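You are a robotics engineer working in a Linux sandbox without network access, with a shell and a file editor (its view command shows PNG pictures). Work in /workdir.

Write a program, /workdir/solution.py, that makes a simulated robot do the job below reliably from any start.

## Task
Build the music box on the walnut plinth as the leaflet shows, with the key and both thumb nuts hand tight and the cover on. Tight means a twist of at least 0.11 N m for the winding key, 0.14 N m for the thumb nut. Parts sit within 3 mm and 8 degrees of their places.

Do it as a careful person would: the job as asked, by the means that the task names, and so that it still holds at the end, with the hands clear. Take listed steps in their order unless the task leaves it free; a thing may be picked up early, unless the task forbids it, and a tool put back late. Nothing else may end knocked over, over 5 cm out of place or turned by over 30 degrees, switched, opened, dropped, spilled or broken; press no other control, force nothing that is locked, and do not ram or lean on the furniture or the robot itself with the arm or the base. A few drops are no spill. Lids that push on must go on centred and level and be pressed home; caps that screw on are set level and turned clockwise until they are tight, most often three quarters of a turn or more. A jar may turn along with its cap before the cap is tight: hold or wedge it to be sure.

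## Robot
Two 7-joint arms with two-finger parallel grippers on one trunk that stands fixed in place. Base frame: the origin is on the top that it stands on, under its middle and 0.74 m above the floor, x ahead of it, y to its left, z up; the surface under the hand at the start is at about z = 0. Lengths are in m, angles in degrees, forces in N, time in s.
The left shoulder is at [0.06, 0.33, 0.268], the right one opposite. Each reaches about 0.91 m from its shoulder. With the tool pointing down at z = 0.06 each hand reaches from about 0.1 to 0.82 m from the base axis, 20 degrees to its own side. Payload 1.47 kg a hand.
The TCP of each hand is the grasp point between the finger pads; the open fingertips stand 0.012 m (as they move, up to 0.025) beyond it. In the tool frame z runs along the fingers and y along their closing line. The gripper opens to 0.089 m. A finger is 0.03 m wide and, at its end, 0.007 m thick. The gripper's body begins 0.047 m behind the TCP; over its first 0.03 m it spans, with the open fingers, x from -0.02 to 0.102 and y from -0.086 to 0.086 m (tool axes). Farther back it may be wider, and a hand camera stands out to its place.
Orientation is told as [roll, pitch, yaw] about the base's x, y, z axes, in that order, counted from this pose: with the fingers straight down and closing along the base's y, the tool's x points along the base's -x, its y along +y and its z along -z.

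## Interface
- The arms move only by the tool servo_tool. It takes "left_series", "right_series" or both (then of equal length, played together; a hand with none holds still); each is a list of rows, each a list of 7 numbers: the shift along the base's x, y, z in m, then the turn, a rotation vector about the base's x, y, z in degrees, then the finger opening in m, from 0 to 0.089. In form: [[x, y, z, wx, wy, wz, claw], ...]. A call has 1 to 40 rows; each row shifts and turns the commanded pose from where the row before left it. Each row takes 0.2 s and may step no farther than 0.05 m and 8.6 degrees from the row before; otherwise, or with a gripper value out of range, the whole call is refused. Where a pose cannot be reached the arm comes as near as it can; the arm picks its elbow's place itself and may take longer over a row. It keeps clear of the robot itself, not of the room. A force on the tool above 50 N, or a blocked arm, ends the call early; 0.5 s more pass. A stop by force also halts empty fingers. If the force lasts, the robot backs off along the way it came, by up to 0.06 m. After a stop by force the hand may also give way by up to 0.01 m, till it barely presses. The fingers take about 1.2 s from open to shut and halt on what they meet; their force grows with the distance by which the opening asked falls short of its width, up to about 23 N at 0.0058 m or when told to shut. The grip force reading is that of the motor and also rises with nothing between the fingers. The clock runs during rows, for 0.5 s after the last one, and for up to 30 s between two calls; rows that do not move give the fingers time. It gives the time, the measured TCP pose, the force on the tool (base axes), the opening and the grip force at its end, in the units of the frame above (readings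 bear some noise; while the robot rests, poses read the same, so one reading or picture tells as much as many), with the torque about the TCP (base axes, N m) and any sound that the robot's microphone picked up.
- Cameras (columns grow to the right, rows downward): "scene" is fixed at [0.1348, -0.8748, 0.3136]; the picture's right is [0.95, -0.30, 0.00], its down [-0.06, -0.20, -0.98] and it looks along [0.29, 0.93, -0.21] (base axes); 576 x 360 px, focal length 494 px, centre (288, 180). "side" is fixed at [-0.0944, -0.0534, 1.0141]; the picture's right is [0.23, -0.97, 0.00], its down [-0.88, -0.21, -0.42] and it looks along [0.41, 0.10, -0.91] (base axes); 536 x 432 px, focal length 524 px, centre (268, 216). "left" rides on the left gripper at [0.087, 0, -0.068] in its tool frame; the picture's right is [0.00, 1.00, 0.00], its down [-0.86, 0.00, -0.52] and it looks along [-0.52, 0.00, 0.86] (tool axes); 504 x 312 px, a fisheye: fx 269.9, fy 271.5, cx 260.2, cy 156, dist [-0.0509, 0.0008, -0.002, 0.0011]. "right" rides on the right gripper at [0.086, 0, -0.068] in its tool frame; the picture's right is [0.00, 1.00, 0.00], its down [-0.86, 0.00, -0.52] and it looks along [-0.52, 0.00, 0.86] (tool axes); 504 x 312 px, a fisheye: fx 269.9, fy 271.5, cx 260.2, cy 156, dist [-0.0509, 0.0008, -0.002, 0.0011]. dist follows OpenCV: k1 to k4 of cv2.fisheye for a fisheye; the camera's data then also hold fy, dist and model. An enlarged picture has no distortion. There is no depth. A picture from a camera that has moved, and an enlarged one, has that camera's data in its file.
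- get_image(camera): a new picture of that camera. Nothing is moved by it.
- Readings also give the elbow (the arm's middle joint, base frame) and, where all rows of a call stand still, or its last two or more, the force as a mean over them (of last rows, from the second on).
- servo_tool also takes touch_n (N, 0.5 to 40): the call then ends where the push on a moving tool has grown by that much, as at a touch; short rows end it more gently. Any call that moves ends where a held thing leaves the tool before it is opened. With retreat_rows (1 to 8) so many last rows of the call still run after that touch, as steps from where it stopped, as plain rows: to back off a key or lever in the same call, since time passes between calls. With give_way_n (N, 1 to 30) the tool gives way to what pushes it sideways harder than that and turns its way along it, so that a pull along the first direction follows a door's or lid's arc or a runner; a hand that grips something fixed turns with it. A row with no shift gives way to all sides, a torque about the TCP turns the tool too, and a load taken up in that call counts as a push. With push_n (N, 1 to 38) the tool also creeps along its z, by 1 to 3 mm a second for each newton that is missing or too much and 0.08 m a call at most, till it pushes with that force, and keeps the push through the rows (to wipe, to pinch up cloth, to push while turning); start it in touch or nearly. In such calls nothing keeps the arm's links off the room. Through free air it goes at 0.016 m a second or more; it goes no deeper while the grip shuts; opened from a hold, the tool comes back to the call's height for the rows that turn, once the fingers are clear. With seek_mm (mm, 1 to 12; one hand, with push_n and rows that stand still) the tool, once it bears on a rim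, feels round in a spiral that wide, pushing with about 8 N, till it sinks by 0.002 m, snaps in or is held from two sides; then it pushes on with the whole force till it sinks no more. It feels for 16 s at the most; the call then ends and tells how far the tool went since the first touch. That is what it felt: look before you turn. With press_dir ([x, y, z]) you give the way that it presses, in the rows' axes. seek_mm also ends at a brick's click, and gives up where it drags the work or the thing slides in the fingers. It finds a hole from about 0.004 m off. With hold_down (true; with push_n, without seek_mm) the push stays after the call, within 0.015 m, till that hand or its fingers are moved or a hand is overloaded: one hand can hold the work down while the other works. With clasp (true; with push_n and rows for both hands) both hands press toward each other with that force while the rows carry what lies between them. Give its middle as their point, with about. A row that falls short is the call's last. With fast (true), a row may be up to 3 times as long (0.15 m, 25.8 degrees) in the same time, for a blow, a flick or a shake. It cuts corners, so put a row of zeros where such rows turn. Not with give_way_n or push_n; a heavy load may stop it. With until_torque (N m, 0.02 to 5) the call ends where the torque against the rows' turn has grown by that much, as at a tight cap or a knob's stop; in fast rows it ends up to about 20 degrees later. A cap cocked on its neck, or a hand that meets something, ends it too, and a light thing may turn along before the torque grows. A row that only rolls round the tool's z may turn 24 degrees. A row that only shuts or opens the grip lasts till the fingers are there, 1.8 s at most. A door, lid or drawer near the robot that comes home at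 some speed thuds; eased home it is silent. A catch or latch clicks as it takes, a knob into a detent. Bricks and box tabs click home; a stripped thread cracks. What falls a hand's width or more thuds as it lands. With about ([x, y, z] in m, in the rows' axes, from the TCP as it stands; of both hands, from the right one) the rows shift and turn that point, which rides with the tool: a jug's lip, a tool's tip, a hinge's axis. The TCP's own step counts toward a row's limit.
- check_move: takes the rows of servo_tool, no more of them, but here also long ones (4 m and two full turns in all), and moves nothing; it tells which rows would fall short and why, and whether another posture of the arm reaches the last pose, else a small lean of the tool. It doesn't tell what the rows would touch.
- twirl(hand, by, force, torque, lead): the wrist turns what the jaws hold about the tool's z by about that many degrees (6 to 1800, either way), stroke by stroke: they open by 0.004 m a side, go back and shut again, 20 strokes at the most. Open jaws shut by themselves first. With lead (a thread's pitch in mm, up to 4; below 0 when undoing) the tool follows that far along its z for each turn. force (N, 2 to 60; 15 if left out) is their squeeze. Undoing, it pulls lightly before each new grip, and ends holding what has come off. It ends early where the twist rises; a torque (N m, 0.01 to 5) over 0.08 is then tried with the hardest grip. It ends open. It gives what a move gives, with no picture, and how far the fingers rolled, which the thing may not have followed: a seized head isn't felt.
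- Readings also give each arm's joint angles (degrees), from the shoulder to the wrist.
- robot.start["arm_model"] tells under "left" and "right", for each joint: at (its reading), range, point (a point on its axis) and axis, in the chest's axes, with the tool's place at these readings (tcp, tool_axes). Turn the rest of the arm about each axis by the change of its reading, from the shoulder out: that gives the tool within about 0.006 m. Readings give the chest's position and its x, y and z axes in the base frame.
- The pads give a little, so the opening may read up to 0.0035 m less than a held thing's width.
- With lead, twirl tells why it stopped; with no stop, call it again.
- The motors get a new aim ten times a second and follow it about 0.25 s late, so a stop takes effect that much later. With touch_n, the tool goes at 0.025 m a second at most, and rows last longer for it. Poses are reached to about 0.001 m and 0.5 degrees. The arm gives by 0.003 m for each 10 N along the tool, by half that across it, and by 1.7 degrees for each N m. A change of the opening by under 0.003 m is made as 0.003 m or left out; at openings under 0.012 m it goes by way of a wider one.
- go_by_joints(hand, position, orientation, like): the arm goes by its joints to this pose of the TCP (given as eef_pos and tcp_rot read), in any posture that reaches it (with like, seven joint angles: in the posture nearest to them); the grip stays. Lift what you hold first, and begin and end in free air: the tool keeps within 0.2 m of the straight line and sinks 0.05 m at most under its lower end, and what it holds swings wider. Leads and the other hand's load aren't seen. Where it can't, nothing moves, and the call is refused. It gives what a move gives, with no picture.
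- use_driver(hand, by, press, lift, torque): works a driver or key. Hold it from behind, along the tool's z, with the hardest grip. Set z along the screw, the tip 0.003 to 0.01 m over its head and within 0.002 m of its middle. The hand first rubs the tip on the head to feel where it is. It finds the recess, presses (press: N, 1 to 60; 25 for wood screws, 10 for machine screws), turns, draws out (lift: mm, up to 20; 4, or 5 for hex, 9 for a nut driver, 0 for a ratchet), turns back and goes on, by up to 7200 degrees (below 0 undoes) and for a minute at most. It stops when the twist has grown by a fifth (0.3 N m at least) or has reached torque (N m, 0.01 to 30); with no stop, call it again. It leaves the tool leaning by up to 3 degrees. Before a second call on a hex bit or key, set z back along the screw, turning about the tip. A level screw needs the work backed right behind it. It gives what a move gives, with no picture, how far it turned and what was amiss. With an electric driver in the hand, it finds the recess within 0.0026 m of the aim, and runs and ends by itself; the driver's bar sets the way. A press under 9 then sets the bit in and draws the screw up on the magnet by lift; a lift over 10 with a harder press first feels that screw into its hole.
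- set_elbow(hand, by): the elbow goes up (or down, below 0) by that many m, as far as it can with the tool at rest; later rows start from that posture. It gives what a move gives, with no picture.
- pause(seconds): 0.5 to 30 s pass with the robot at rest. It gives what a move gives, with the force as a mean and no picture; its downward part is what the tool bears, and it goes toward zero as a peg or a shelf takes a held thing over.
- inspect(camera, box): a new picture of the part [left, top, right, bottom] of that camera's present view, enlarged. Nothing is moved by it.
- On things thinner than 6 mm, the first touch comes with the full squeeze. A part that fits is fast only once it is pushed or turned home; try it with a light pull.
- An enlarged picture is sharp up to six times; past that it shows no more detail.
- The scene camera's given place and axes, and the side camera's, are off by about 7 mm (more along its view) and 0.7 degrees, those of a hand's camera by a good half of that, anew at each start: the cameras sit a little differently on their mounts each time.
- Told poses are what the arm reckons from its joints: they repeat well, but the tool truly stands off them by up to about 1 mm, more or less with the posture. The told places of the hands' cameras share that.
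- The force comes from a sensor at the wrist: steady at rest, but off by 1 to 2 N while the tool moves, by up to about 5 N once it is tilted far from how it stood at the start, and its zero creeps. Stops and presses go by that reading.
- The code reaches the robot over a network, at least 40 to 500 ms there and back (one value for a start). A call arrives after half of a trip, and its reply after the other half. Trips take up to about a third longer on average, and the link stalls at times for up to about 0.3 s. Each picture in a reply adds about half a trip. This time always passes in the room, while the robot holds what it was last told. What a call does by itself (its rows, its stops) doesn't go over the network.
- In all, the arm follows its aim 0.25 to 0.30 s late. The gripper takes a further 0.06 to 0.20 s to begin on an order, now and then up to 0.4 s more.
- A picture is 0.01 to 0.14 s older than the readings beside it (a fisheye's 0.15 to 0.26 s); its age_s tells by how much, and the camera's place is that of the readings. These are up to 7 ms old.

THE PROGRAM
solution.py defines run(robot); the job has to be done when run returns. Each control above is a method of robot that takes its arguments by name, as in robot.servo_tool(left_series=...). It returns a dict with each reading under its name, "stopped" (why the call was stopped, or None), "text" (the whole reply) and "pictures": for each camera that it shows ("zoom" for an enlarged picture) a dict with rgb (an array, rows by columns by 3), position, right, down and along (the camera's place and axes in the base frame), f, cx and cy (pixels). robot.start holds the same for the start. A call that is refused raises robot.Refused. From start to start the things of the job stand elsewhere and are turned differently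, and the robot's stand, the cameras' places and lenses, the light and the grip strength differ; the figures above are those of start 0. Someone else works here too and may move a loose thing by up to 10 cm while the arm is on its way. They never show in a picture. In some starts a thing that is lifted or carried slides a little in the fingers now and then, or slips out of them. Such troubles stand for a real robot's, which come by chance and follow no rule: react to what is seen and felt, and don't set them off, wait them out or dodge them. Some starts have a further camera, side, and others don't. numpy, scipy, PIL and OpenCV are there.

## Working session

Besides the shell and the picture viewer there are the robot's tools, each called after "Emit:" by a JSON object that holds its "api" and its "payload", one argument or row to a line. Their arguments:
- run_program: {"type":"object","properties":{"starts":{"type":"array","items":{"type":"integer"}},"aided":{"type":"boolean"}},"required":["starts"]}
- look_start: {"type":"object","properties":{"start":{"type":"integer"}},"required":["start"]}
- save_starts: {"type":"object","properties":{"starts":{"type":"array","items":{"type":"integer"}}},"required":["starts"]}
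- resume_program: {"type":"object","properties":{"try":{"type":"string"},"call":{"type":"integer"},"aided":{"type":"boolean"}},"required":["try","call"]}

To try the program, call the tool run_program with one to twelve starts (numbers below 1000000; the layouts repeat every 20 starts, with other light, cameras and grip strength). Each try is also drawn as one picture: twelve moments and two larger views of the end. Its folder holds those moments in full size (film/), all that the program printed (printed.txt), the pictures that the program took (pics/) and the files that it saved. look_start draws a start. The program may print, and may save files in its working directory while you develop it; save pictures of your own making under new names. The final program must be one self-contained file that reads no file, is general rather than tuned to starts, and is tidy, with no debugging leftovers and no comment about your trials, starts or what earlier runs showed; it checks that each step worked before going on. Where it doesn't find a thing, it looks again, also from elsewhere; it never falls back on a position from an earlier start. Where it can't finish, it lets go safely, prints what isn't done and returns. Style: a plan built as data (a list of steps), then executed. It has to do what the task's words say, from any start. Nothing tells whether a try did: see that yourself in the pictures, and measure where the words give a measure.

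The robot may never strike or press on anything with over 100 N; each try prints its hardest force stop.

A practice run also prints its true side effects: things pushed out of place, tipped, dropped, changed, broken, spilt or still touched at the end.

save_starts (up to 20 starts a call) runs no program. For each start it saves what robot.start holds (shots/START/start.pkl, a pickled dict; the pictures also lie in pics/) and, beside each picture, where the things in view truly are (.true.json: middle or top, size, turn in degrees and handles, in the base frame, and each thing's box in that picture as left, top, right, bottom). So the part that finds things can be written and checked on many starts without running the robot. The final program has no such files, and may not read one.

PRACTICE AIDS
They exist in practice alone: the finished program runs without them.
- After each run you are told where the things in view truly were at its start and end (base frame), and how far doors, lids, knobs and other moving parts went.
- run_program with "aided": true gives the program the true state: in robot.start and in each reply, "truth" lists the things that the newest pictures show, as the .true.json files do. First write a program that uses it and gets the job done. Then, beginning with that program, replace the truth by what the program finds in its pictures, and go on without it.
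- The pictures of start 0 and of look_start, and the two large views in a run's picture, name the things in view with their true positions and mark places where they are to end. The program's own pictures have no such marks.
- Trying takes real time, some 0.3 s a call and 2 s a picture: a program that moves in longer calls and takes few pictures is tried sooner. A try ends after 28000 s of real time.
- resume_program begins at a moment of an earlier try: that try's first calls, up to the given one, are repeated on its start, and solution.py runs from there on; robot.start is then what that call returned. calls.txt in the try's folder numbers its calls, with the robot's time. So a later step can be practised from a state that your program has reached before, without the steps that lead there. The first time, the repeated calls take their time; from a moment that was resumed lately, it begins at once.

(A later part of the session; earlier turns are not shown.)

View /tmp/m1.png

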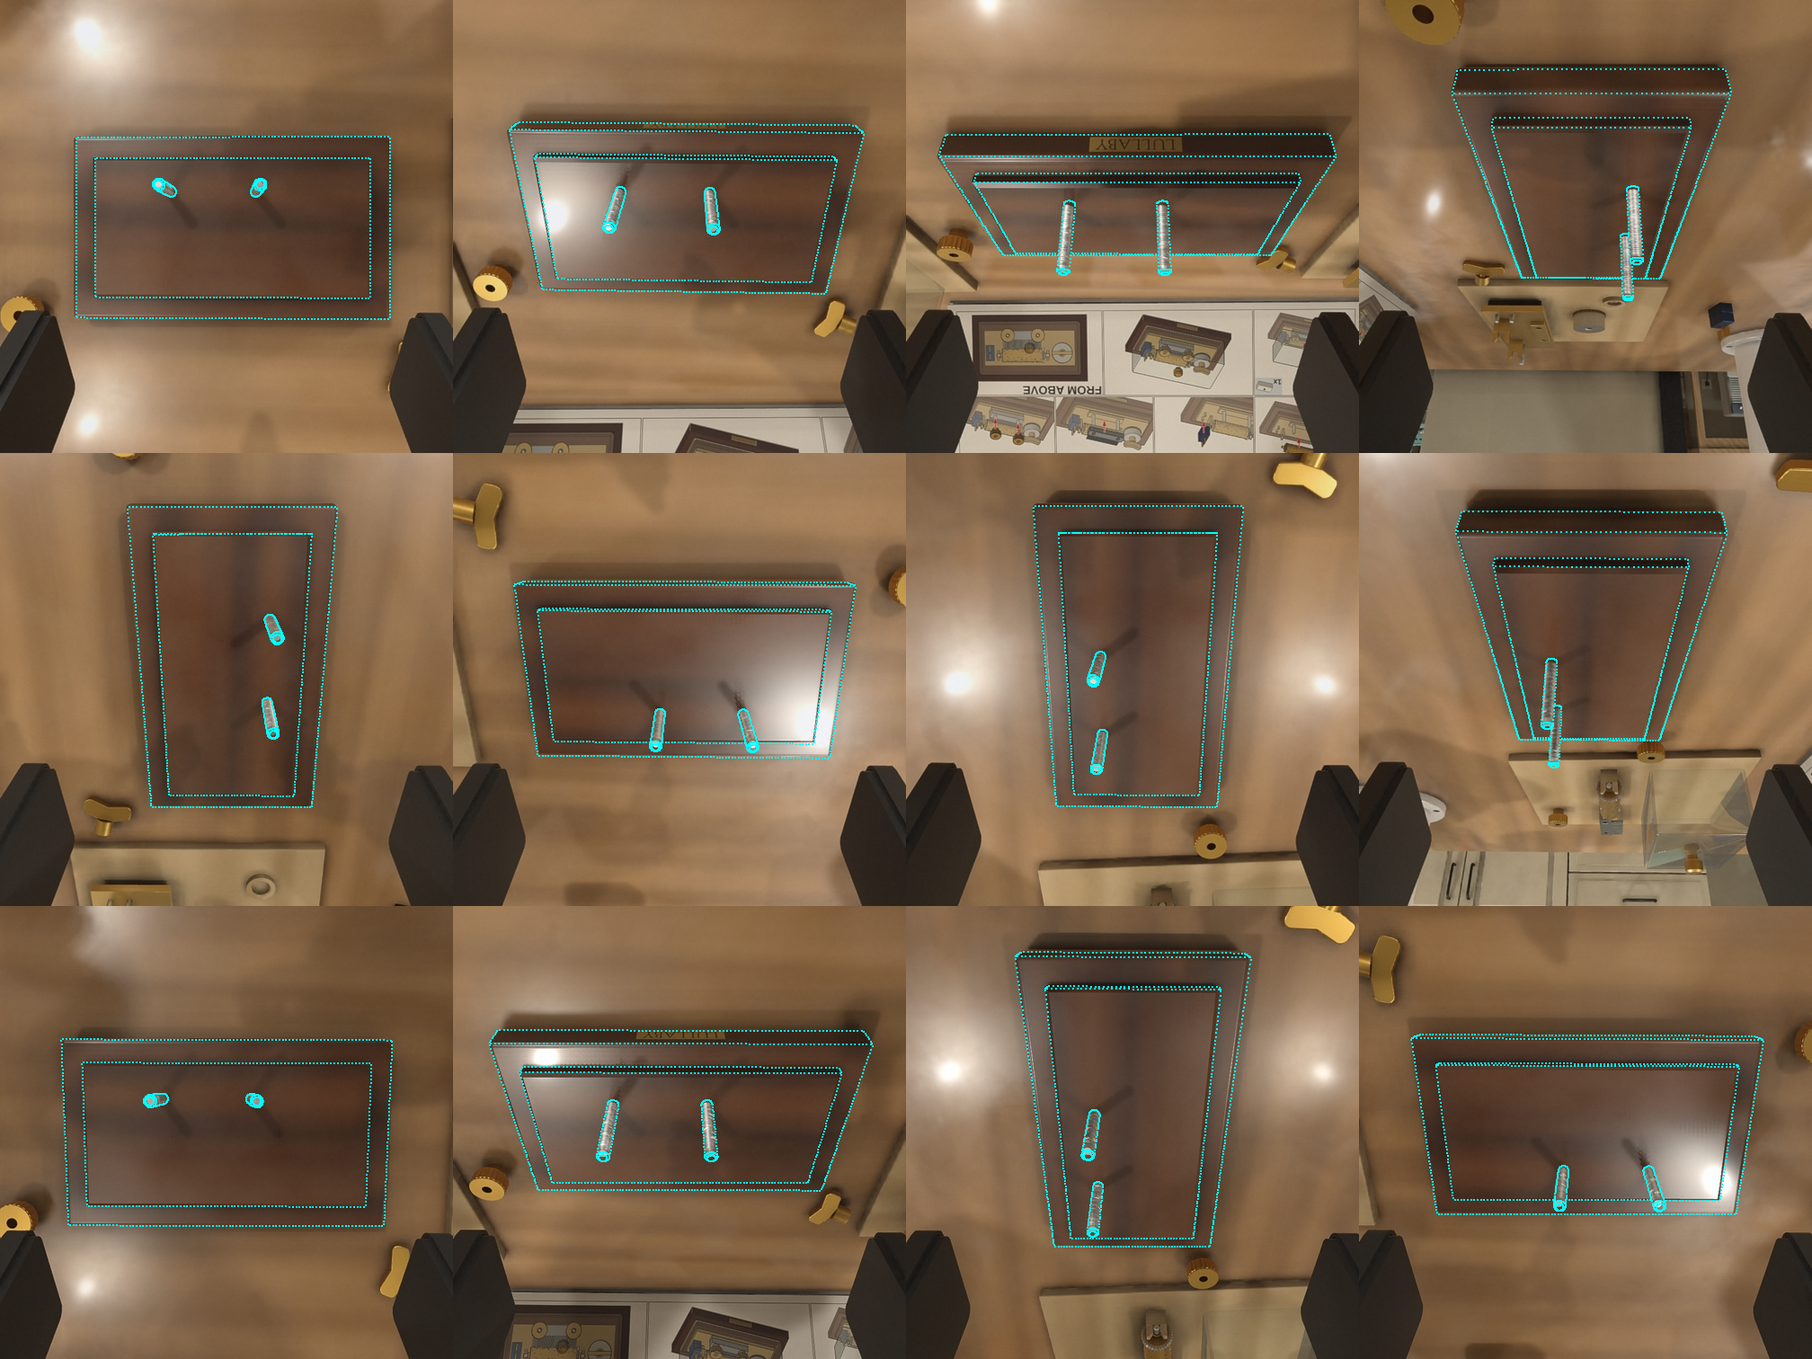

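```bash
cd /workdir; ls -la . src dev runs; cat src/a_base.py src/b_shape.py
```

```text
.:
total 56
drwxr-xr-x  8 agent agent  4096 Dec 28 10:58 .
drwxr-xr-x 22 root  root   4096 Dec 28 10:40 ..
drwxr-xr-x  2 agent agent  4096 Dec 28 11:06 dev
-rw-r--r--  1 agent agent   583 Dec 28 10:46 montage.py
drwxr-xr-x  2 agent agent  4096 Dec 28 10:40 pics
drwxr-xr-x  8 agent agent  4096 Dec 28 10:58 runs
drwxr-xr-x 22 agent agent  4096 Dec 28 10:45 shots
-rw-r--r--  1 agent agent 16846 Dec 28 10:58 solution.py
drwxr-xr-x  2 agent agent  4096 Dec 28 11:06 src
drwxr-xr-x  3 agent agent  4096 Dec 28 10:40 start0

dev:
total 48
drwxr-xr-x 2 agent agent 4096 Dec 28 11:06 .
drwxr-xr-x 8 agent agent 4096 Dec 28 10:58 ..
-rw-r--r-- 1 agent agent  598 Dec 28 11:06 b1.py
-rw-r--r-- 1 agent agent 1695 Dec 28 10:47 e1.py
-rw-r--r-- 1 agent agent 2184 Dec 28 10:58 e2.py
-rw-r--r-- 1 agent agent  303 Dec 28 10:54 e3.py
-rw-r--r-- 1 agent agent 1455 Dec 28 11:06 models0.py
-rw-r--r-- 1 agent agent 4992 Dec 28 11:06 tools.py
-rw-r--r-- 1 agent agent 2592 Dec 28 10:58 xj.py
-rw-r--r-- 1 agent agent 5211 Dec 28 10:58 xlib.py

runs:
total 32
drwxr-xr-x 8 agent agent 4096 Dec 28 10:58 .
drwxr-xr-x 8 agent agent 4096 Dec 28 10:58 ..
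drwxr-xr-x 4 agent agent 4096 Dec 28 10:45 002_start0
drwxr-xr-x 4 agent agent 4096 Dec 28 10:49 003_start0
drwxr-xr-x 4 agent agent 4096 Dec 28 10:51 004_start15
drwxr-xr-x 4 agent agent 4096 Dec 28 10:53 005_start15
drwxr-xr-x 4 agent agent 4096 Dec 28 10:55 006_start15
drwxr-xr-x 4 agent agent 4096 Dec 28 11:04 007_start15

src:
total 36
drwxr-xr-x 2 agent agent 4096 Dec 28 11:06 .
drwxr-xr-x 8 agent agent 4096 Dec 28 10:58 ..
-rw-r--r-- 1 agent agent 1615 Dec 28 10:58 a_base.py
-rw-r--r-- 1 agent agent 5485 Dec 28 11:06 b_shape.py
-rw-r--r-- 1 agent agent 7219 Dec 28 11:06 c_fit.py
-rw-r--r-- 1 agent agent 5244 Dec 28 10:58 d_arm.py
import itertools
import numpy as np
import cv2
from scipy import ndimage
from scipy.spatial.transform import Rotation

MM = 0.001
X, Y, Z = np.eye(3)


class Trouble(Exception):
    """A step did not work out."""


# ---------------------------------------------------------------------------
# Poses: 4 x 4 matrices, lengths in m, angles in degrees
# ---------------------------------------------------------------------------

def pose(rotation=None, position=(0, 0, 0)):
    T = np.eye(4)
    if rotation is not None:
        T[:3, :3] = rotation
    T[:3, 3] = position
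    return T


def shift(v):
    return pose(None, v)


def turn(rotvec, about=(0, 0, 0)):
    R = Rotation.from_rotvec(np.asarray(rotvec, float), degrees=True).as_matrix()
    return pose(R, about - R @ about)


def inverse(T):
    return pose(T[:3, :3].T, -T[:3, :3].T @ T[:3, 3])


def apply(T, points):
    return np.asarray(points) @ T[:3, :3].T + T[:3, 3]


def unit(v):
    return v / np.maximum(np.linalg.norm(v, axis=-1, keepdims=True), 1e-12)


def turn_between(A, B):
    """Rotation vector, in the base's axes, that takes the axes of A to those of B."""
    return Rotation.from_matrix(B[:3, :3] @ A[:3, :3].T).as_rotvec(degrees=True)


def angle(u, v):
    return float(np.degrees(np.arccos(np.clip(unit(u) @ unit(v), -1, 1))))


def align(u, v, about=(0, 0, 0)):
    """The smallest turn that takes direction u to direction v."""
    axis = np.cross(u, v)
    if np.linalg.norm(axis) < 1e-9:
        axis = np.cross(u, (0.6, 0.8, 0.1))
    return turn(unit(axis) * angle(u, v), about)


DOWN = pose(np.diag([-1.0, 1.0, -1.0]))


# ---------------------------------------------------------------------------
# Shapes: unions of convex solids, given in mm
# ---------------------------------------------------------------------------

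class Solid:
    """A convex solid lofted through rings of corners. Round ones show no edges along their side."""

    def __init__(self, rings, stuff, round_sides=False, drawn=True):
        self.rings, self.stuff, self.round_sides, self.drawn = np.array(rings, float) * MM, stuff, round_sides, drawn
        rings, after = self.rings, np.roll(self.rings, -1, 1)
        middle = rings.mean((0, 1))
        sides = unit(np.cross(after[1:] - rings[:-1], rings[1:] - after[:-1]))
        sides *= np.sign(((rings[1:] + rings[:-1] - 2 * middle) * sides).sum(-1, keepdims=True))
        cap = unit(np.cross(rings[0], after[0]).sum(0))
        cap *= np.sign(cap @ (rings[-1].mean(0) - middle))
        ends = np.broadcast_to(cap, (1,) + sides.shape[1:])
        self.faces = np.concatenate([-ends, sides, ends])
        self.normals = np.vstack([-cap, cap, sides.reshape(-1, 3)])
        self.offsets = (self.normals * np.vstack([rings[0, 0], rings[-1, 0], rings[1:].reshape(-1, 3)])).sum(1)

    def edges(self):
        """Start, end, the normals of the two faces that meet there, and whether it is a crease."""
        rings, sides = self.rings, self.faces[1:-1]
        hoops = (rings, np.roll(rings, -1, 1), self.faces[:-1], self.faces[1:])
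        seams = (rings[:-1], rings[1:], np.roll(sides, 1, 1), sides)
        a, b, n1, n2 = (np.vstack([h.reshape(-1, 3), s.reshape(-1, 3)]) for h, s in zip(hoops, seams))
        crease = (n1 * n2).sum(1) < 0.85
        crease[rings.size // 3:] &= not self.round_sides
        return a, b, n1, n2, crease


def circle(radius, z, at=(0, 0), corners=32):
    a = np.linspace(0, 2 * np.pi, corners, endpoint=False)
    return np.column_stack([at[0] + radius * np.cos(a), at[1] + radius * np.sin(a), np.full(corners, z)])


def lathe(profile, stuff, at=(0, 0), axes=(0, 1, 2), **kw):
    """A turned solid from (radius, height) pairs; axes puts its own x, y, z in another order."""
    return Solid([circle(r, z, at)[:, axes] for r, z in profile], stuff, True, **kw)


def prism(outline, span, stuff, axes=(0, 1, 2), **kw):
    return Solid([np.array([(u, v, w) for u, v in outline])[:, axes] for w in span], stuff, **kw)


def block(xs, ys, zs, stuff, **kw):
    return prism([(xs[0], ys[0]), (xs[1], ys[0]), (xs[1], ys[1]), (xs[0], ys[1])], zs, stuff, **kw)


def hole(radius, z, at=(0, 0), facing=1):
    """The rim of a hole in a face that looks up (1) or down (-1)."""
    return circle(radius, z, at, 24) * MM, facing * Z


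class Shape:
    """Solids and hole rims, with points strewn along their edges and over their faces."""

    def __init__(self, solids, holes=(), spacing=1.0, clear=False):
        self.solids, self.holes, self.clear = solids, holes, clear
        self.normals = np.vstack([s.normals for s in solids])
        self.offsets = np.concatenate([s.offsets for s in solids])
        self.firsts = np.cumsum([0] + [len(s.offsets) for s in solids[:-1]])
        self.corners = np.vstack([s.rings.reshape(-1, 3) for s in solids])
        self.middle = (self.corners.min(0) + self.corners.max(0)) / 2
        self.radius = np.linalg.norm(self.corners - self.middle, axis=1).max()
        a, b, n1, n2, crease = self.edges()
        length = np.linalg.norm(b - a, axis=1)
        counts = np.maximum(1, np.round(length / (spacing * MM))).astype(int)
        self.edge_of = np.repeat(np.arange(len(a)), counts)
        self.share = np.concatenate([(np.arange(n) + 0.5) / n for n in counts])
        k = self.edge_of
        self.points = a[k] + (b - a)[k] * self.share[:, None]
        self.tangents, self.n1, self.n2, self.crease = unit(b - a)[k], n1[k], n2[k], crease[k]
        self.weights = np.minimum(1, (length / counts)[k] / (spacing * MM))

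    def edges(self):
        parts = [s.edges() for s in self.solids if s.drawn]
        for rim, normal in self.holes:
            normals = np.broadcast_to(normal, rim.shape)
            parts.append((rim, np.roll(rim, -1, 0), normals, normals, np.ones(len(rim), bool)))
        return (np.concatenate(c) for c in zip(*parts))

    def distance(self, points):
        """About how far the points are from the shape; below 0 inside it."""
        return np.maximum.reduceat(points @ self.normals.T - self.offsets, self.firsts, axis=1).min(1)

    def hides(self, points, eye, grown=-0.2 * MM):
        """Whether the shape lies between each point and the eye."""
        near = points @ self.normals.T.astype(np.float32) - (self.offsets + grown)
        far = eye @ self.normals.T - (self.offsets + grown)
        with np.errstate(divide='ignore', invalid='ignore'):
            t = near / (near - far)
        enter = np.where(near > 0, np.where(far > 0, 2, t), 0)
        leave = np.where(far > 0, t, 1)
        return (np.maximum.reduceat(enter, self.firsts, axis=1) < np.minimum.reduceat(leave, self.firsts, axis=1)).any(1)

    def visible(self, eye):
        """Indices of the edge points that an eye at this place sees as creases or as the outline."""
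        rays = eye - self.points
        a, b = (rays * self.n1).sum(1) > 0, (rays * self.n2).sum(1) > 0
        if self.clear:
            return np.flatnonzero(self.crease | (a != b))
        seen = np.flatnonzero(np.where(self.crease, a | b, a != b))
        return seen[~self.hides(self.points[seen], eye)]
```

```bash
cd /workdir; cat src/c_fit.py src/d_arm.py
```

```text
# ---------------------------------------------------------------------------
# Pictures, and fitting shapes to their edges
# ---------------------------------------------------------------------------

class View:
    """An undistorted picture, the camera's pose, and the things (shape, pose) that block its sight."""

    def __init__(self, picture, camera, blockers=()):
        self.rgb, self.f = picture['rgb'], picture['f']
        self.centre = np.array([picture['cx'], picture['cy']]) - 0.5
        self.size = np.array(self.rgb.shape[1::-1])
        self.camera, self.blockers = camera, list(blockers)
        r, g, b = cv2.split(np.log(self.rgb.astype(np.float32) + 12))
        self.tones = cv2.merge([0.3 * r + 0.55 * g + 0.15 * b, 1.6 * (r - g), 1.1 * (g - b)])
        self.blurred = {}

    @property
    def eye(self):
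        return self.camera[:3, 3]

    def project(self, points):
        c = (points - self.eye) @ self.camera[:3, :3]
        depth = np.maximum(c[..., 2], 1e-3)
        return self.centre + self.f * c[..., :2] / depth[..., None], depth

    def rays(self, uv):
        c = (np.asarray(uv, float) - self.centre) / self.f
        return np.concatenate([c, np.ones_like(c[..., :1])], -1) @ self.camera[:3, :3].T

    def on_level(self, uv, z):
        rays = self.rays(uv)
        return self.eye + rays * ((z - self.eye[2]) / np.minimum(rays[..., 2:], -1e-3))

    def inside(self, uv, margin=3):
        return ((uv > margin) & (uv < self.size - 1 - margin)).all(-1)

    def unblocked(self, points, others=()):
        free = np.ones(len(points), bool)
        for shape, T in itertools.chain(self.blockers, others):
            if not shape.clear and free.any():
                back = inverse(T)
                free[free] = ~shape.hides(apply(back, points[free]), apply(back, self.eye), 0.3 * MM)
        return free

    def smooth(self, sigma):
        sigma = round(2 * sigma) / 2
        if sigma not in self.blurred:
            self.blurred[sigma] = cv2.GaussianBlur(self.tones, (0, 0), sigma)
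        return self.blurred[sigma]


def sample(image, uv):
    return cv2.remap(image, uv.astype(np.float32), None, cv2.INTER_LINEAR, borderMode=cv2.BORDER_REPLICATE)


class Edges:
    """The picture's edges found across each visible edge point of a shape, within reach (m) of it."""

    def __init__(self, view, shape, T, reach, others=(), most=500):
        index = shape.visible(apply(inverse(T), view.eye))
        index = index[view.inside(view.project(apply(T, shape.points[index]))[0])]
        index = index[::1 + len(index) // most]
        index = index[view.unblocked(apply(T, shape.points[index]), others)]
        points = apply(T, shape.points[index])
        uv, depth = view.project(points)
        along = view.project(points + 1e-4 * shape.tangents[index] @ T[:3, :3].T)[0] - uv
        foreshortened = np.linalg.norm(along, axis=1) * depth / (1e-4 * view.f)
        self.view, self.index, self.points, self.uv = view, index, points, uv
        self.weights = shape.weights[index] * np.minimum(1, foreshortened)
        along = unit(along)
        self.across = along[:, ::-1] * (1, -1)
        self.pixel = depth / view.f
        if not len(index):
            self.offsets = self.strength = np.zeros((0, 1))
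            self.gradient, self.step = np.zeros((0, 3)), 1
            return
        c = (uv - view.centre) / view.f
        self.gradient = np.column_stack([self.across, -(self.across * c).sum(1)]) @ view.camera[:3, :3].T
        self.step = step = max(1.0, reach / np.median(self.pixel) / 9)
        half = int(np.clip(reach / np.median(self.pixel) / step, 4, 9)) + 2
        ticks = np.arange(-half, half + 1) * step
        line = uv[:, None] + ticks[:, None] * self.across[:, None]
        image = view.smooth(max(1.0, 0.7 * step))
        left, mid, right = (sample(image, line + s * step * along[:, None]) for s in (-1.5, 0, 1.5))
        profile = (left + mid + right) / 3
        rise = np.linalg.norm(profile[:, 2:] - profile[:, :-2], axis=-1)
        aslant = np.linalg.norm(right - left, axis=-1)[:, 2:-2] / 1.5
        before, here, after = rise[:, :-2], rise[:, 1:-1], rise[:, 2:]
        peak = (here > before) & (here >= after) & view.inside(line[:, 2:-2], 1)
        nudge = 0.5 * (before - after) / np.minimum(before - 2 * here + after, -1e-9)
        self.offsets = (ticks[2:-2] + step * np.where(peak, nudge, 0)) * self.pixel[:, None]
        self.strength = peak * here ** 2 / (here ** 2 + 0.05 ** 2) * np.exp(-(aslant / (0.45 * here + 1e-6)) ** 2)

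    def jacobian(self, about):
        """How the points move across their edges with a shift and a turn (rad) about a point."""
        return np.hstack([self.gradient, np.cross(self.points - about, self.gradient)])

    def match(self, moved, sigma):
        """The likeliest offset of each edge, once the points have moved so far, and the trust in it."""
        sigma = np.maximum(sigma, 0.6 * self.pixel)[:, None]
        w = self.strength * np.exp(-0.5 * ((self.offsets - moved[:, None]) / sigma) ** 2)
        total = w.sum(1)
        return (w * self.offsets).sum(1) / (total + 1e-9), self.weights * total / (total + 0.25)

    def support(self, sigma):
        sigma = np.maximum(sigma, 0.8 * self.pixel)[:, None]
        return (self.strength * np.exp(-0.5 * (self.offsets / sigma) ** 2)).max(1)


def twist(step, about):
    return shift(step[:3]) @ turn(np.degrees(step[3:]), about)


def stiffness(shifts, turns, axes=np.eye(3)):
    """A prior on a pose from its spreads (mm, degrees) along and about the given axes."""
    spread = np.concatenate([np.broadcast_to(shifts, 3) * MM, np.radians(np.broadcast_to(turns, 3))])
    rotate = np.kron(np.eye(2), axes)
    return rotate @ np.diag(spread ** -2.0) @ rotate.T


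EDGE_NOISE = 0.8 * MM


def fit(shape, T, views, reaches=(3, 1.5, 0.7), prior=None, others=(), anchor=None):
    """Moves a shape from pose T onto the edges in the views, looking so many mm to each side in turn."""
    prior = stiffness(10, 15) if prior is None else prior
    anchor = T if anchor is None else anchor
    for reach in np.array(reaches) * MM:
        about = apply(T, shape.middle)
        found = [Edges(v, shape, T, reach, others) for v in views]
        jacobians = [e.jacobian(about) for e in found]
        drift = np.concatenate([about - apply(anchor, shape.middle), np.radians(turn_between(anchor, T))])
        step = np.zeros(6)
        for sigma in reach * np.array([0.6, 0.5, 0.4, 0.3, 0.25, 0.2, 0.2]):
            H, g = prior.copy(), -prior @ drift
            for e, J in zip(found, jacobians):
                target, trust = e.match(J @ step, sigma)
                trust = trust / EDGE_NOISE ** 2
                H += J.T @ (J * trust[:, None])
                g += J.T @ (target * trust)
            step = np.linalg.solve(H, g)
        T = twist(step, about) @ T
    return T


def edge_score(shape, T, views, sigma=0.3, others=()):
    """The share of the shape's visible edges that the views bear out."""
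    found = [Edges(v, shape, T, 3 * sigma * MM, others) for v in views]
    total = sum(e.weights.sum() for e in found)
    return sum(e.support(sigma * MM) @ e.weights for e in found) / (total + 5)


# ---------------------------------------------------------------------------
# Arm kinematics
# ---------------------------------------------------------------------------

# Rows of balls round the links of the upright left arm: link, from, to (from the shoulder), radius.
LINK_BALLS = [
    (0, (0, 0, -0.2), (0, 0, 0), 0.055),
    (1, (0, -0.08, 0), (0, -0.08, 0.12), 0.048),
    (1, (0, -0.03, 0.13), (0, 0, 0.19), 0.048),
    (2, (0.02, 0, 0.24), (0.0525, 0, 0.293), 0.052),
    (3, (0.0525, 0.085, 0.293), (-0.025, 0.085, 0.42), 0.046),
    (3, (-0.025, 0.03, 0.44), (-0.025, 0, 0.53), 0.046),
    (4, (-0.025, 0.05, 0.56), (-0.025, 0.06, 0.6355), 0.042),
    (5, (-0.025, 0, 0.6355), (-0.101, 0, 0.62), 0.046),
    (5, (-0.101, 0, 0.67), (-0.101, 0, 0.72), 0.044),
]
# Balls round the gripper, in the tool frame: middle and radius.
GRIPPER_BALLS = [
    ((0, 0.02, -0.085), 0.042), ((0, -0.02, -0.085), 0.042), ((0, 0, -0.125), 0.048),
    ((-0.045, 0, -0.1), 0.03), ((0.087, 0, -0.072), 0.021), ((0.062, 0, -0.105), 0.018),
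    ((0, 0.066, -0.055), 0.022), ((0, -0.066, -0.055), 0.022),
    ((0, 0.05, -0.01), 0.024), ((0, -0.05, -0.01), 0.024), ((0, 0, 0.005), 0.022),
]


class Chain:
    """One arm's joints as screw axes of its upright posture; works on many postures at once."""

    def __init__(self, model, chest, side):
        self.limits = np.array(model['range'], float)
        self.axes = unit(np.array(model['axis'], float)) @ chest[:3, :3].T
        self.points = apply(chest, model['point'])
        tool = chest @ pose(Rotation.from_matrix(np.array(model['tool_axes']).T).as_matrix(), model['tcp'])
        upright = self.links(-np.array([model['at']], float))[0]
        self.axes = np.einsum('kij,kj->ki', upright[:, :3, :3], self.axes)
        self.points = np.array([apply(T, p) for T, p in zip(upright, self.points)])
        self.tool = upright[6] @ tool
        self.shoulder = self.points[1]
        balls = [(link, self.shoulder + np.multiply(p, (1, side, 1)), r) for link, a, b, r in LINK_BALLS
                 for p in np.linspace(a, b, 1 + int(np.ceil(np.linalg.norm(np.subtract(a, b)) / 0.05)))]
        balls += [(6, apply(self.tool, p), r) for p, r in GRIPPER_BALLS]
        self.ball_link, self.ball_middle, self.ball_radius = (np.array(c) for c in zip(*balls))

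    def links(self, Q):
        steps = np.tile(np.eye(4), (len(Q), 7, 1, 1))
        turns = (np.radians(Q)[..., None] * self.axes).reshape(-1, 3)
        steps[..., :3, :3] = Rotation.from_rotvec(turns).as_matrix().reshape(-1, 7, 3, 3)
        steps[..., :3, 3] = self.points - np.einsum('nkij,kj->nki', steps[..., :3, :3], self.points)
        for k in range(1, 7):
            steps[:, k] = steps[:, k - 1] @ steps[:, k]
        return steps

    def tools(self, Q):
        return self.links(Q)[:, 6] @ self.tool

    def balls(self, Q):
        L = self.links(Q)[:, self.ball_link]
        return np.einsum('nbij,bj->nbi', L[..., :3, :3], self.ball_middle) + L[..., :3, 3]

    def solve(self, target, Q, swivel=None, rounds=40):
        """Postures near Q that reach the target; swivel is the rise of the elbow's axis."""
        Q = np.array(Q, float)
        for _ in range(rounds):
            L = self.links(Q)
            T = L[:, 6] @ self.tool
            axes = np.einsum('nkij,kj->nki', L[..., :3, :3], self.axes)
            points = np.einsum('nkij,kj->nki', L[..., :3, :3], self.points) + L[..., :3, 3]
            J, error = np.zeros((len(Q), 7, 7)), np.zeros((len(Q), 7))
            J[..., :3] = np.cross(axes, T[:, None, :3, 3] - points)
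            J[..., 3:6] = 0.3 * axes
            error[:, :3] = target[..., :3, 3] - T[:, :3, 3]
            error[:, 3:6] = 0.3 * Rotation.from_matrix(target[..., :3, :3] @ T[:, :3, :3].swapaxes(1, 2)).as_rotvec()
            miss = np.linalg.norm(error, axis=1)
            if swivel is not None:
                J[:, :3, 6] = 0.1 * np.cross(axes[:, :3], axes[:, 3:4])[..., 2]
                error[:, 6] = 0.1 * (swivel - axes[:, 3, 2])
            if np.abs(error).max() < 2e-5:
                break
            normal = J @ J.swapaxes(1, 2) + (2e-5 + 0.02 * miss ** 2)[:, None, None] * np.eye(7)
            step = np.degrees(np.linalg.solve(normal, J @ error[..., None])[..., 0])
            Q += step / np.maximum(1, np.abs(step).max(1, keepdims=True) / 30)
        Q[:, 6] = (Q[:, 6] + 180) % 360 - 180
        return Q, (miss < 5e-4) & (self.slack(Q).min(1) > 1)

    def slack(self, Q):
        return np.minimum(Q - self.limits[:, 0], self.limits[:, 1] - Q)

    def postures(self, target):
        """A spread of postures, elbow in to elbow out, that reach the target."""
        wrist = target[:3, 3] - 0.2 * target[:3, 2] - self.shoulder
        heading = np.degrees(np.arctan2(wrist[1], wrist[0])) * self.axes[0, 2]
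        swivel, swing, bend = (c.ravel() for c in np.meshgrid(np.linspace(-0.6, 0.6, 13), (-45, 0, 45), (-25, 25)))
        Q = np.array([(heading + s, b, -s, 130, 0, 50, 0) for s, b in zip(swing, bend)])
        roll = Rotation.from_matrix(target[:3, :3] @ self.tools(Q)[:, :3, :3].swapaxes(1, 2)).as_rotvec(degrees=True)
        Q[:, 6] = -roll[:, 2] * self.axes[6, 2]
        Q, good = self.solve(target, Q, swivel)
        return Q[good]
```

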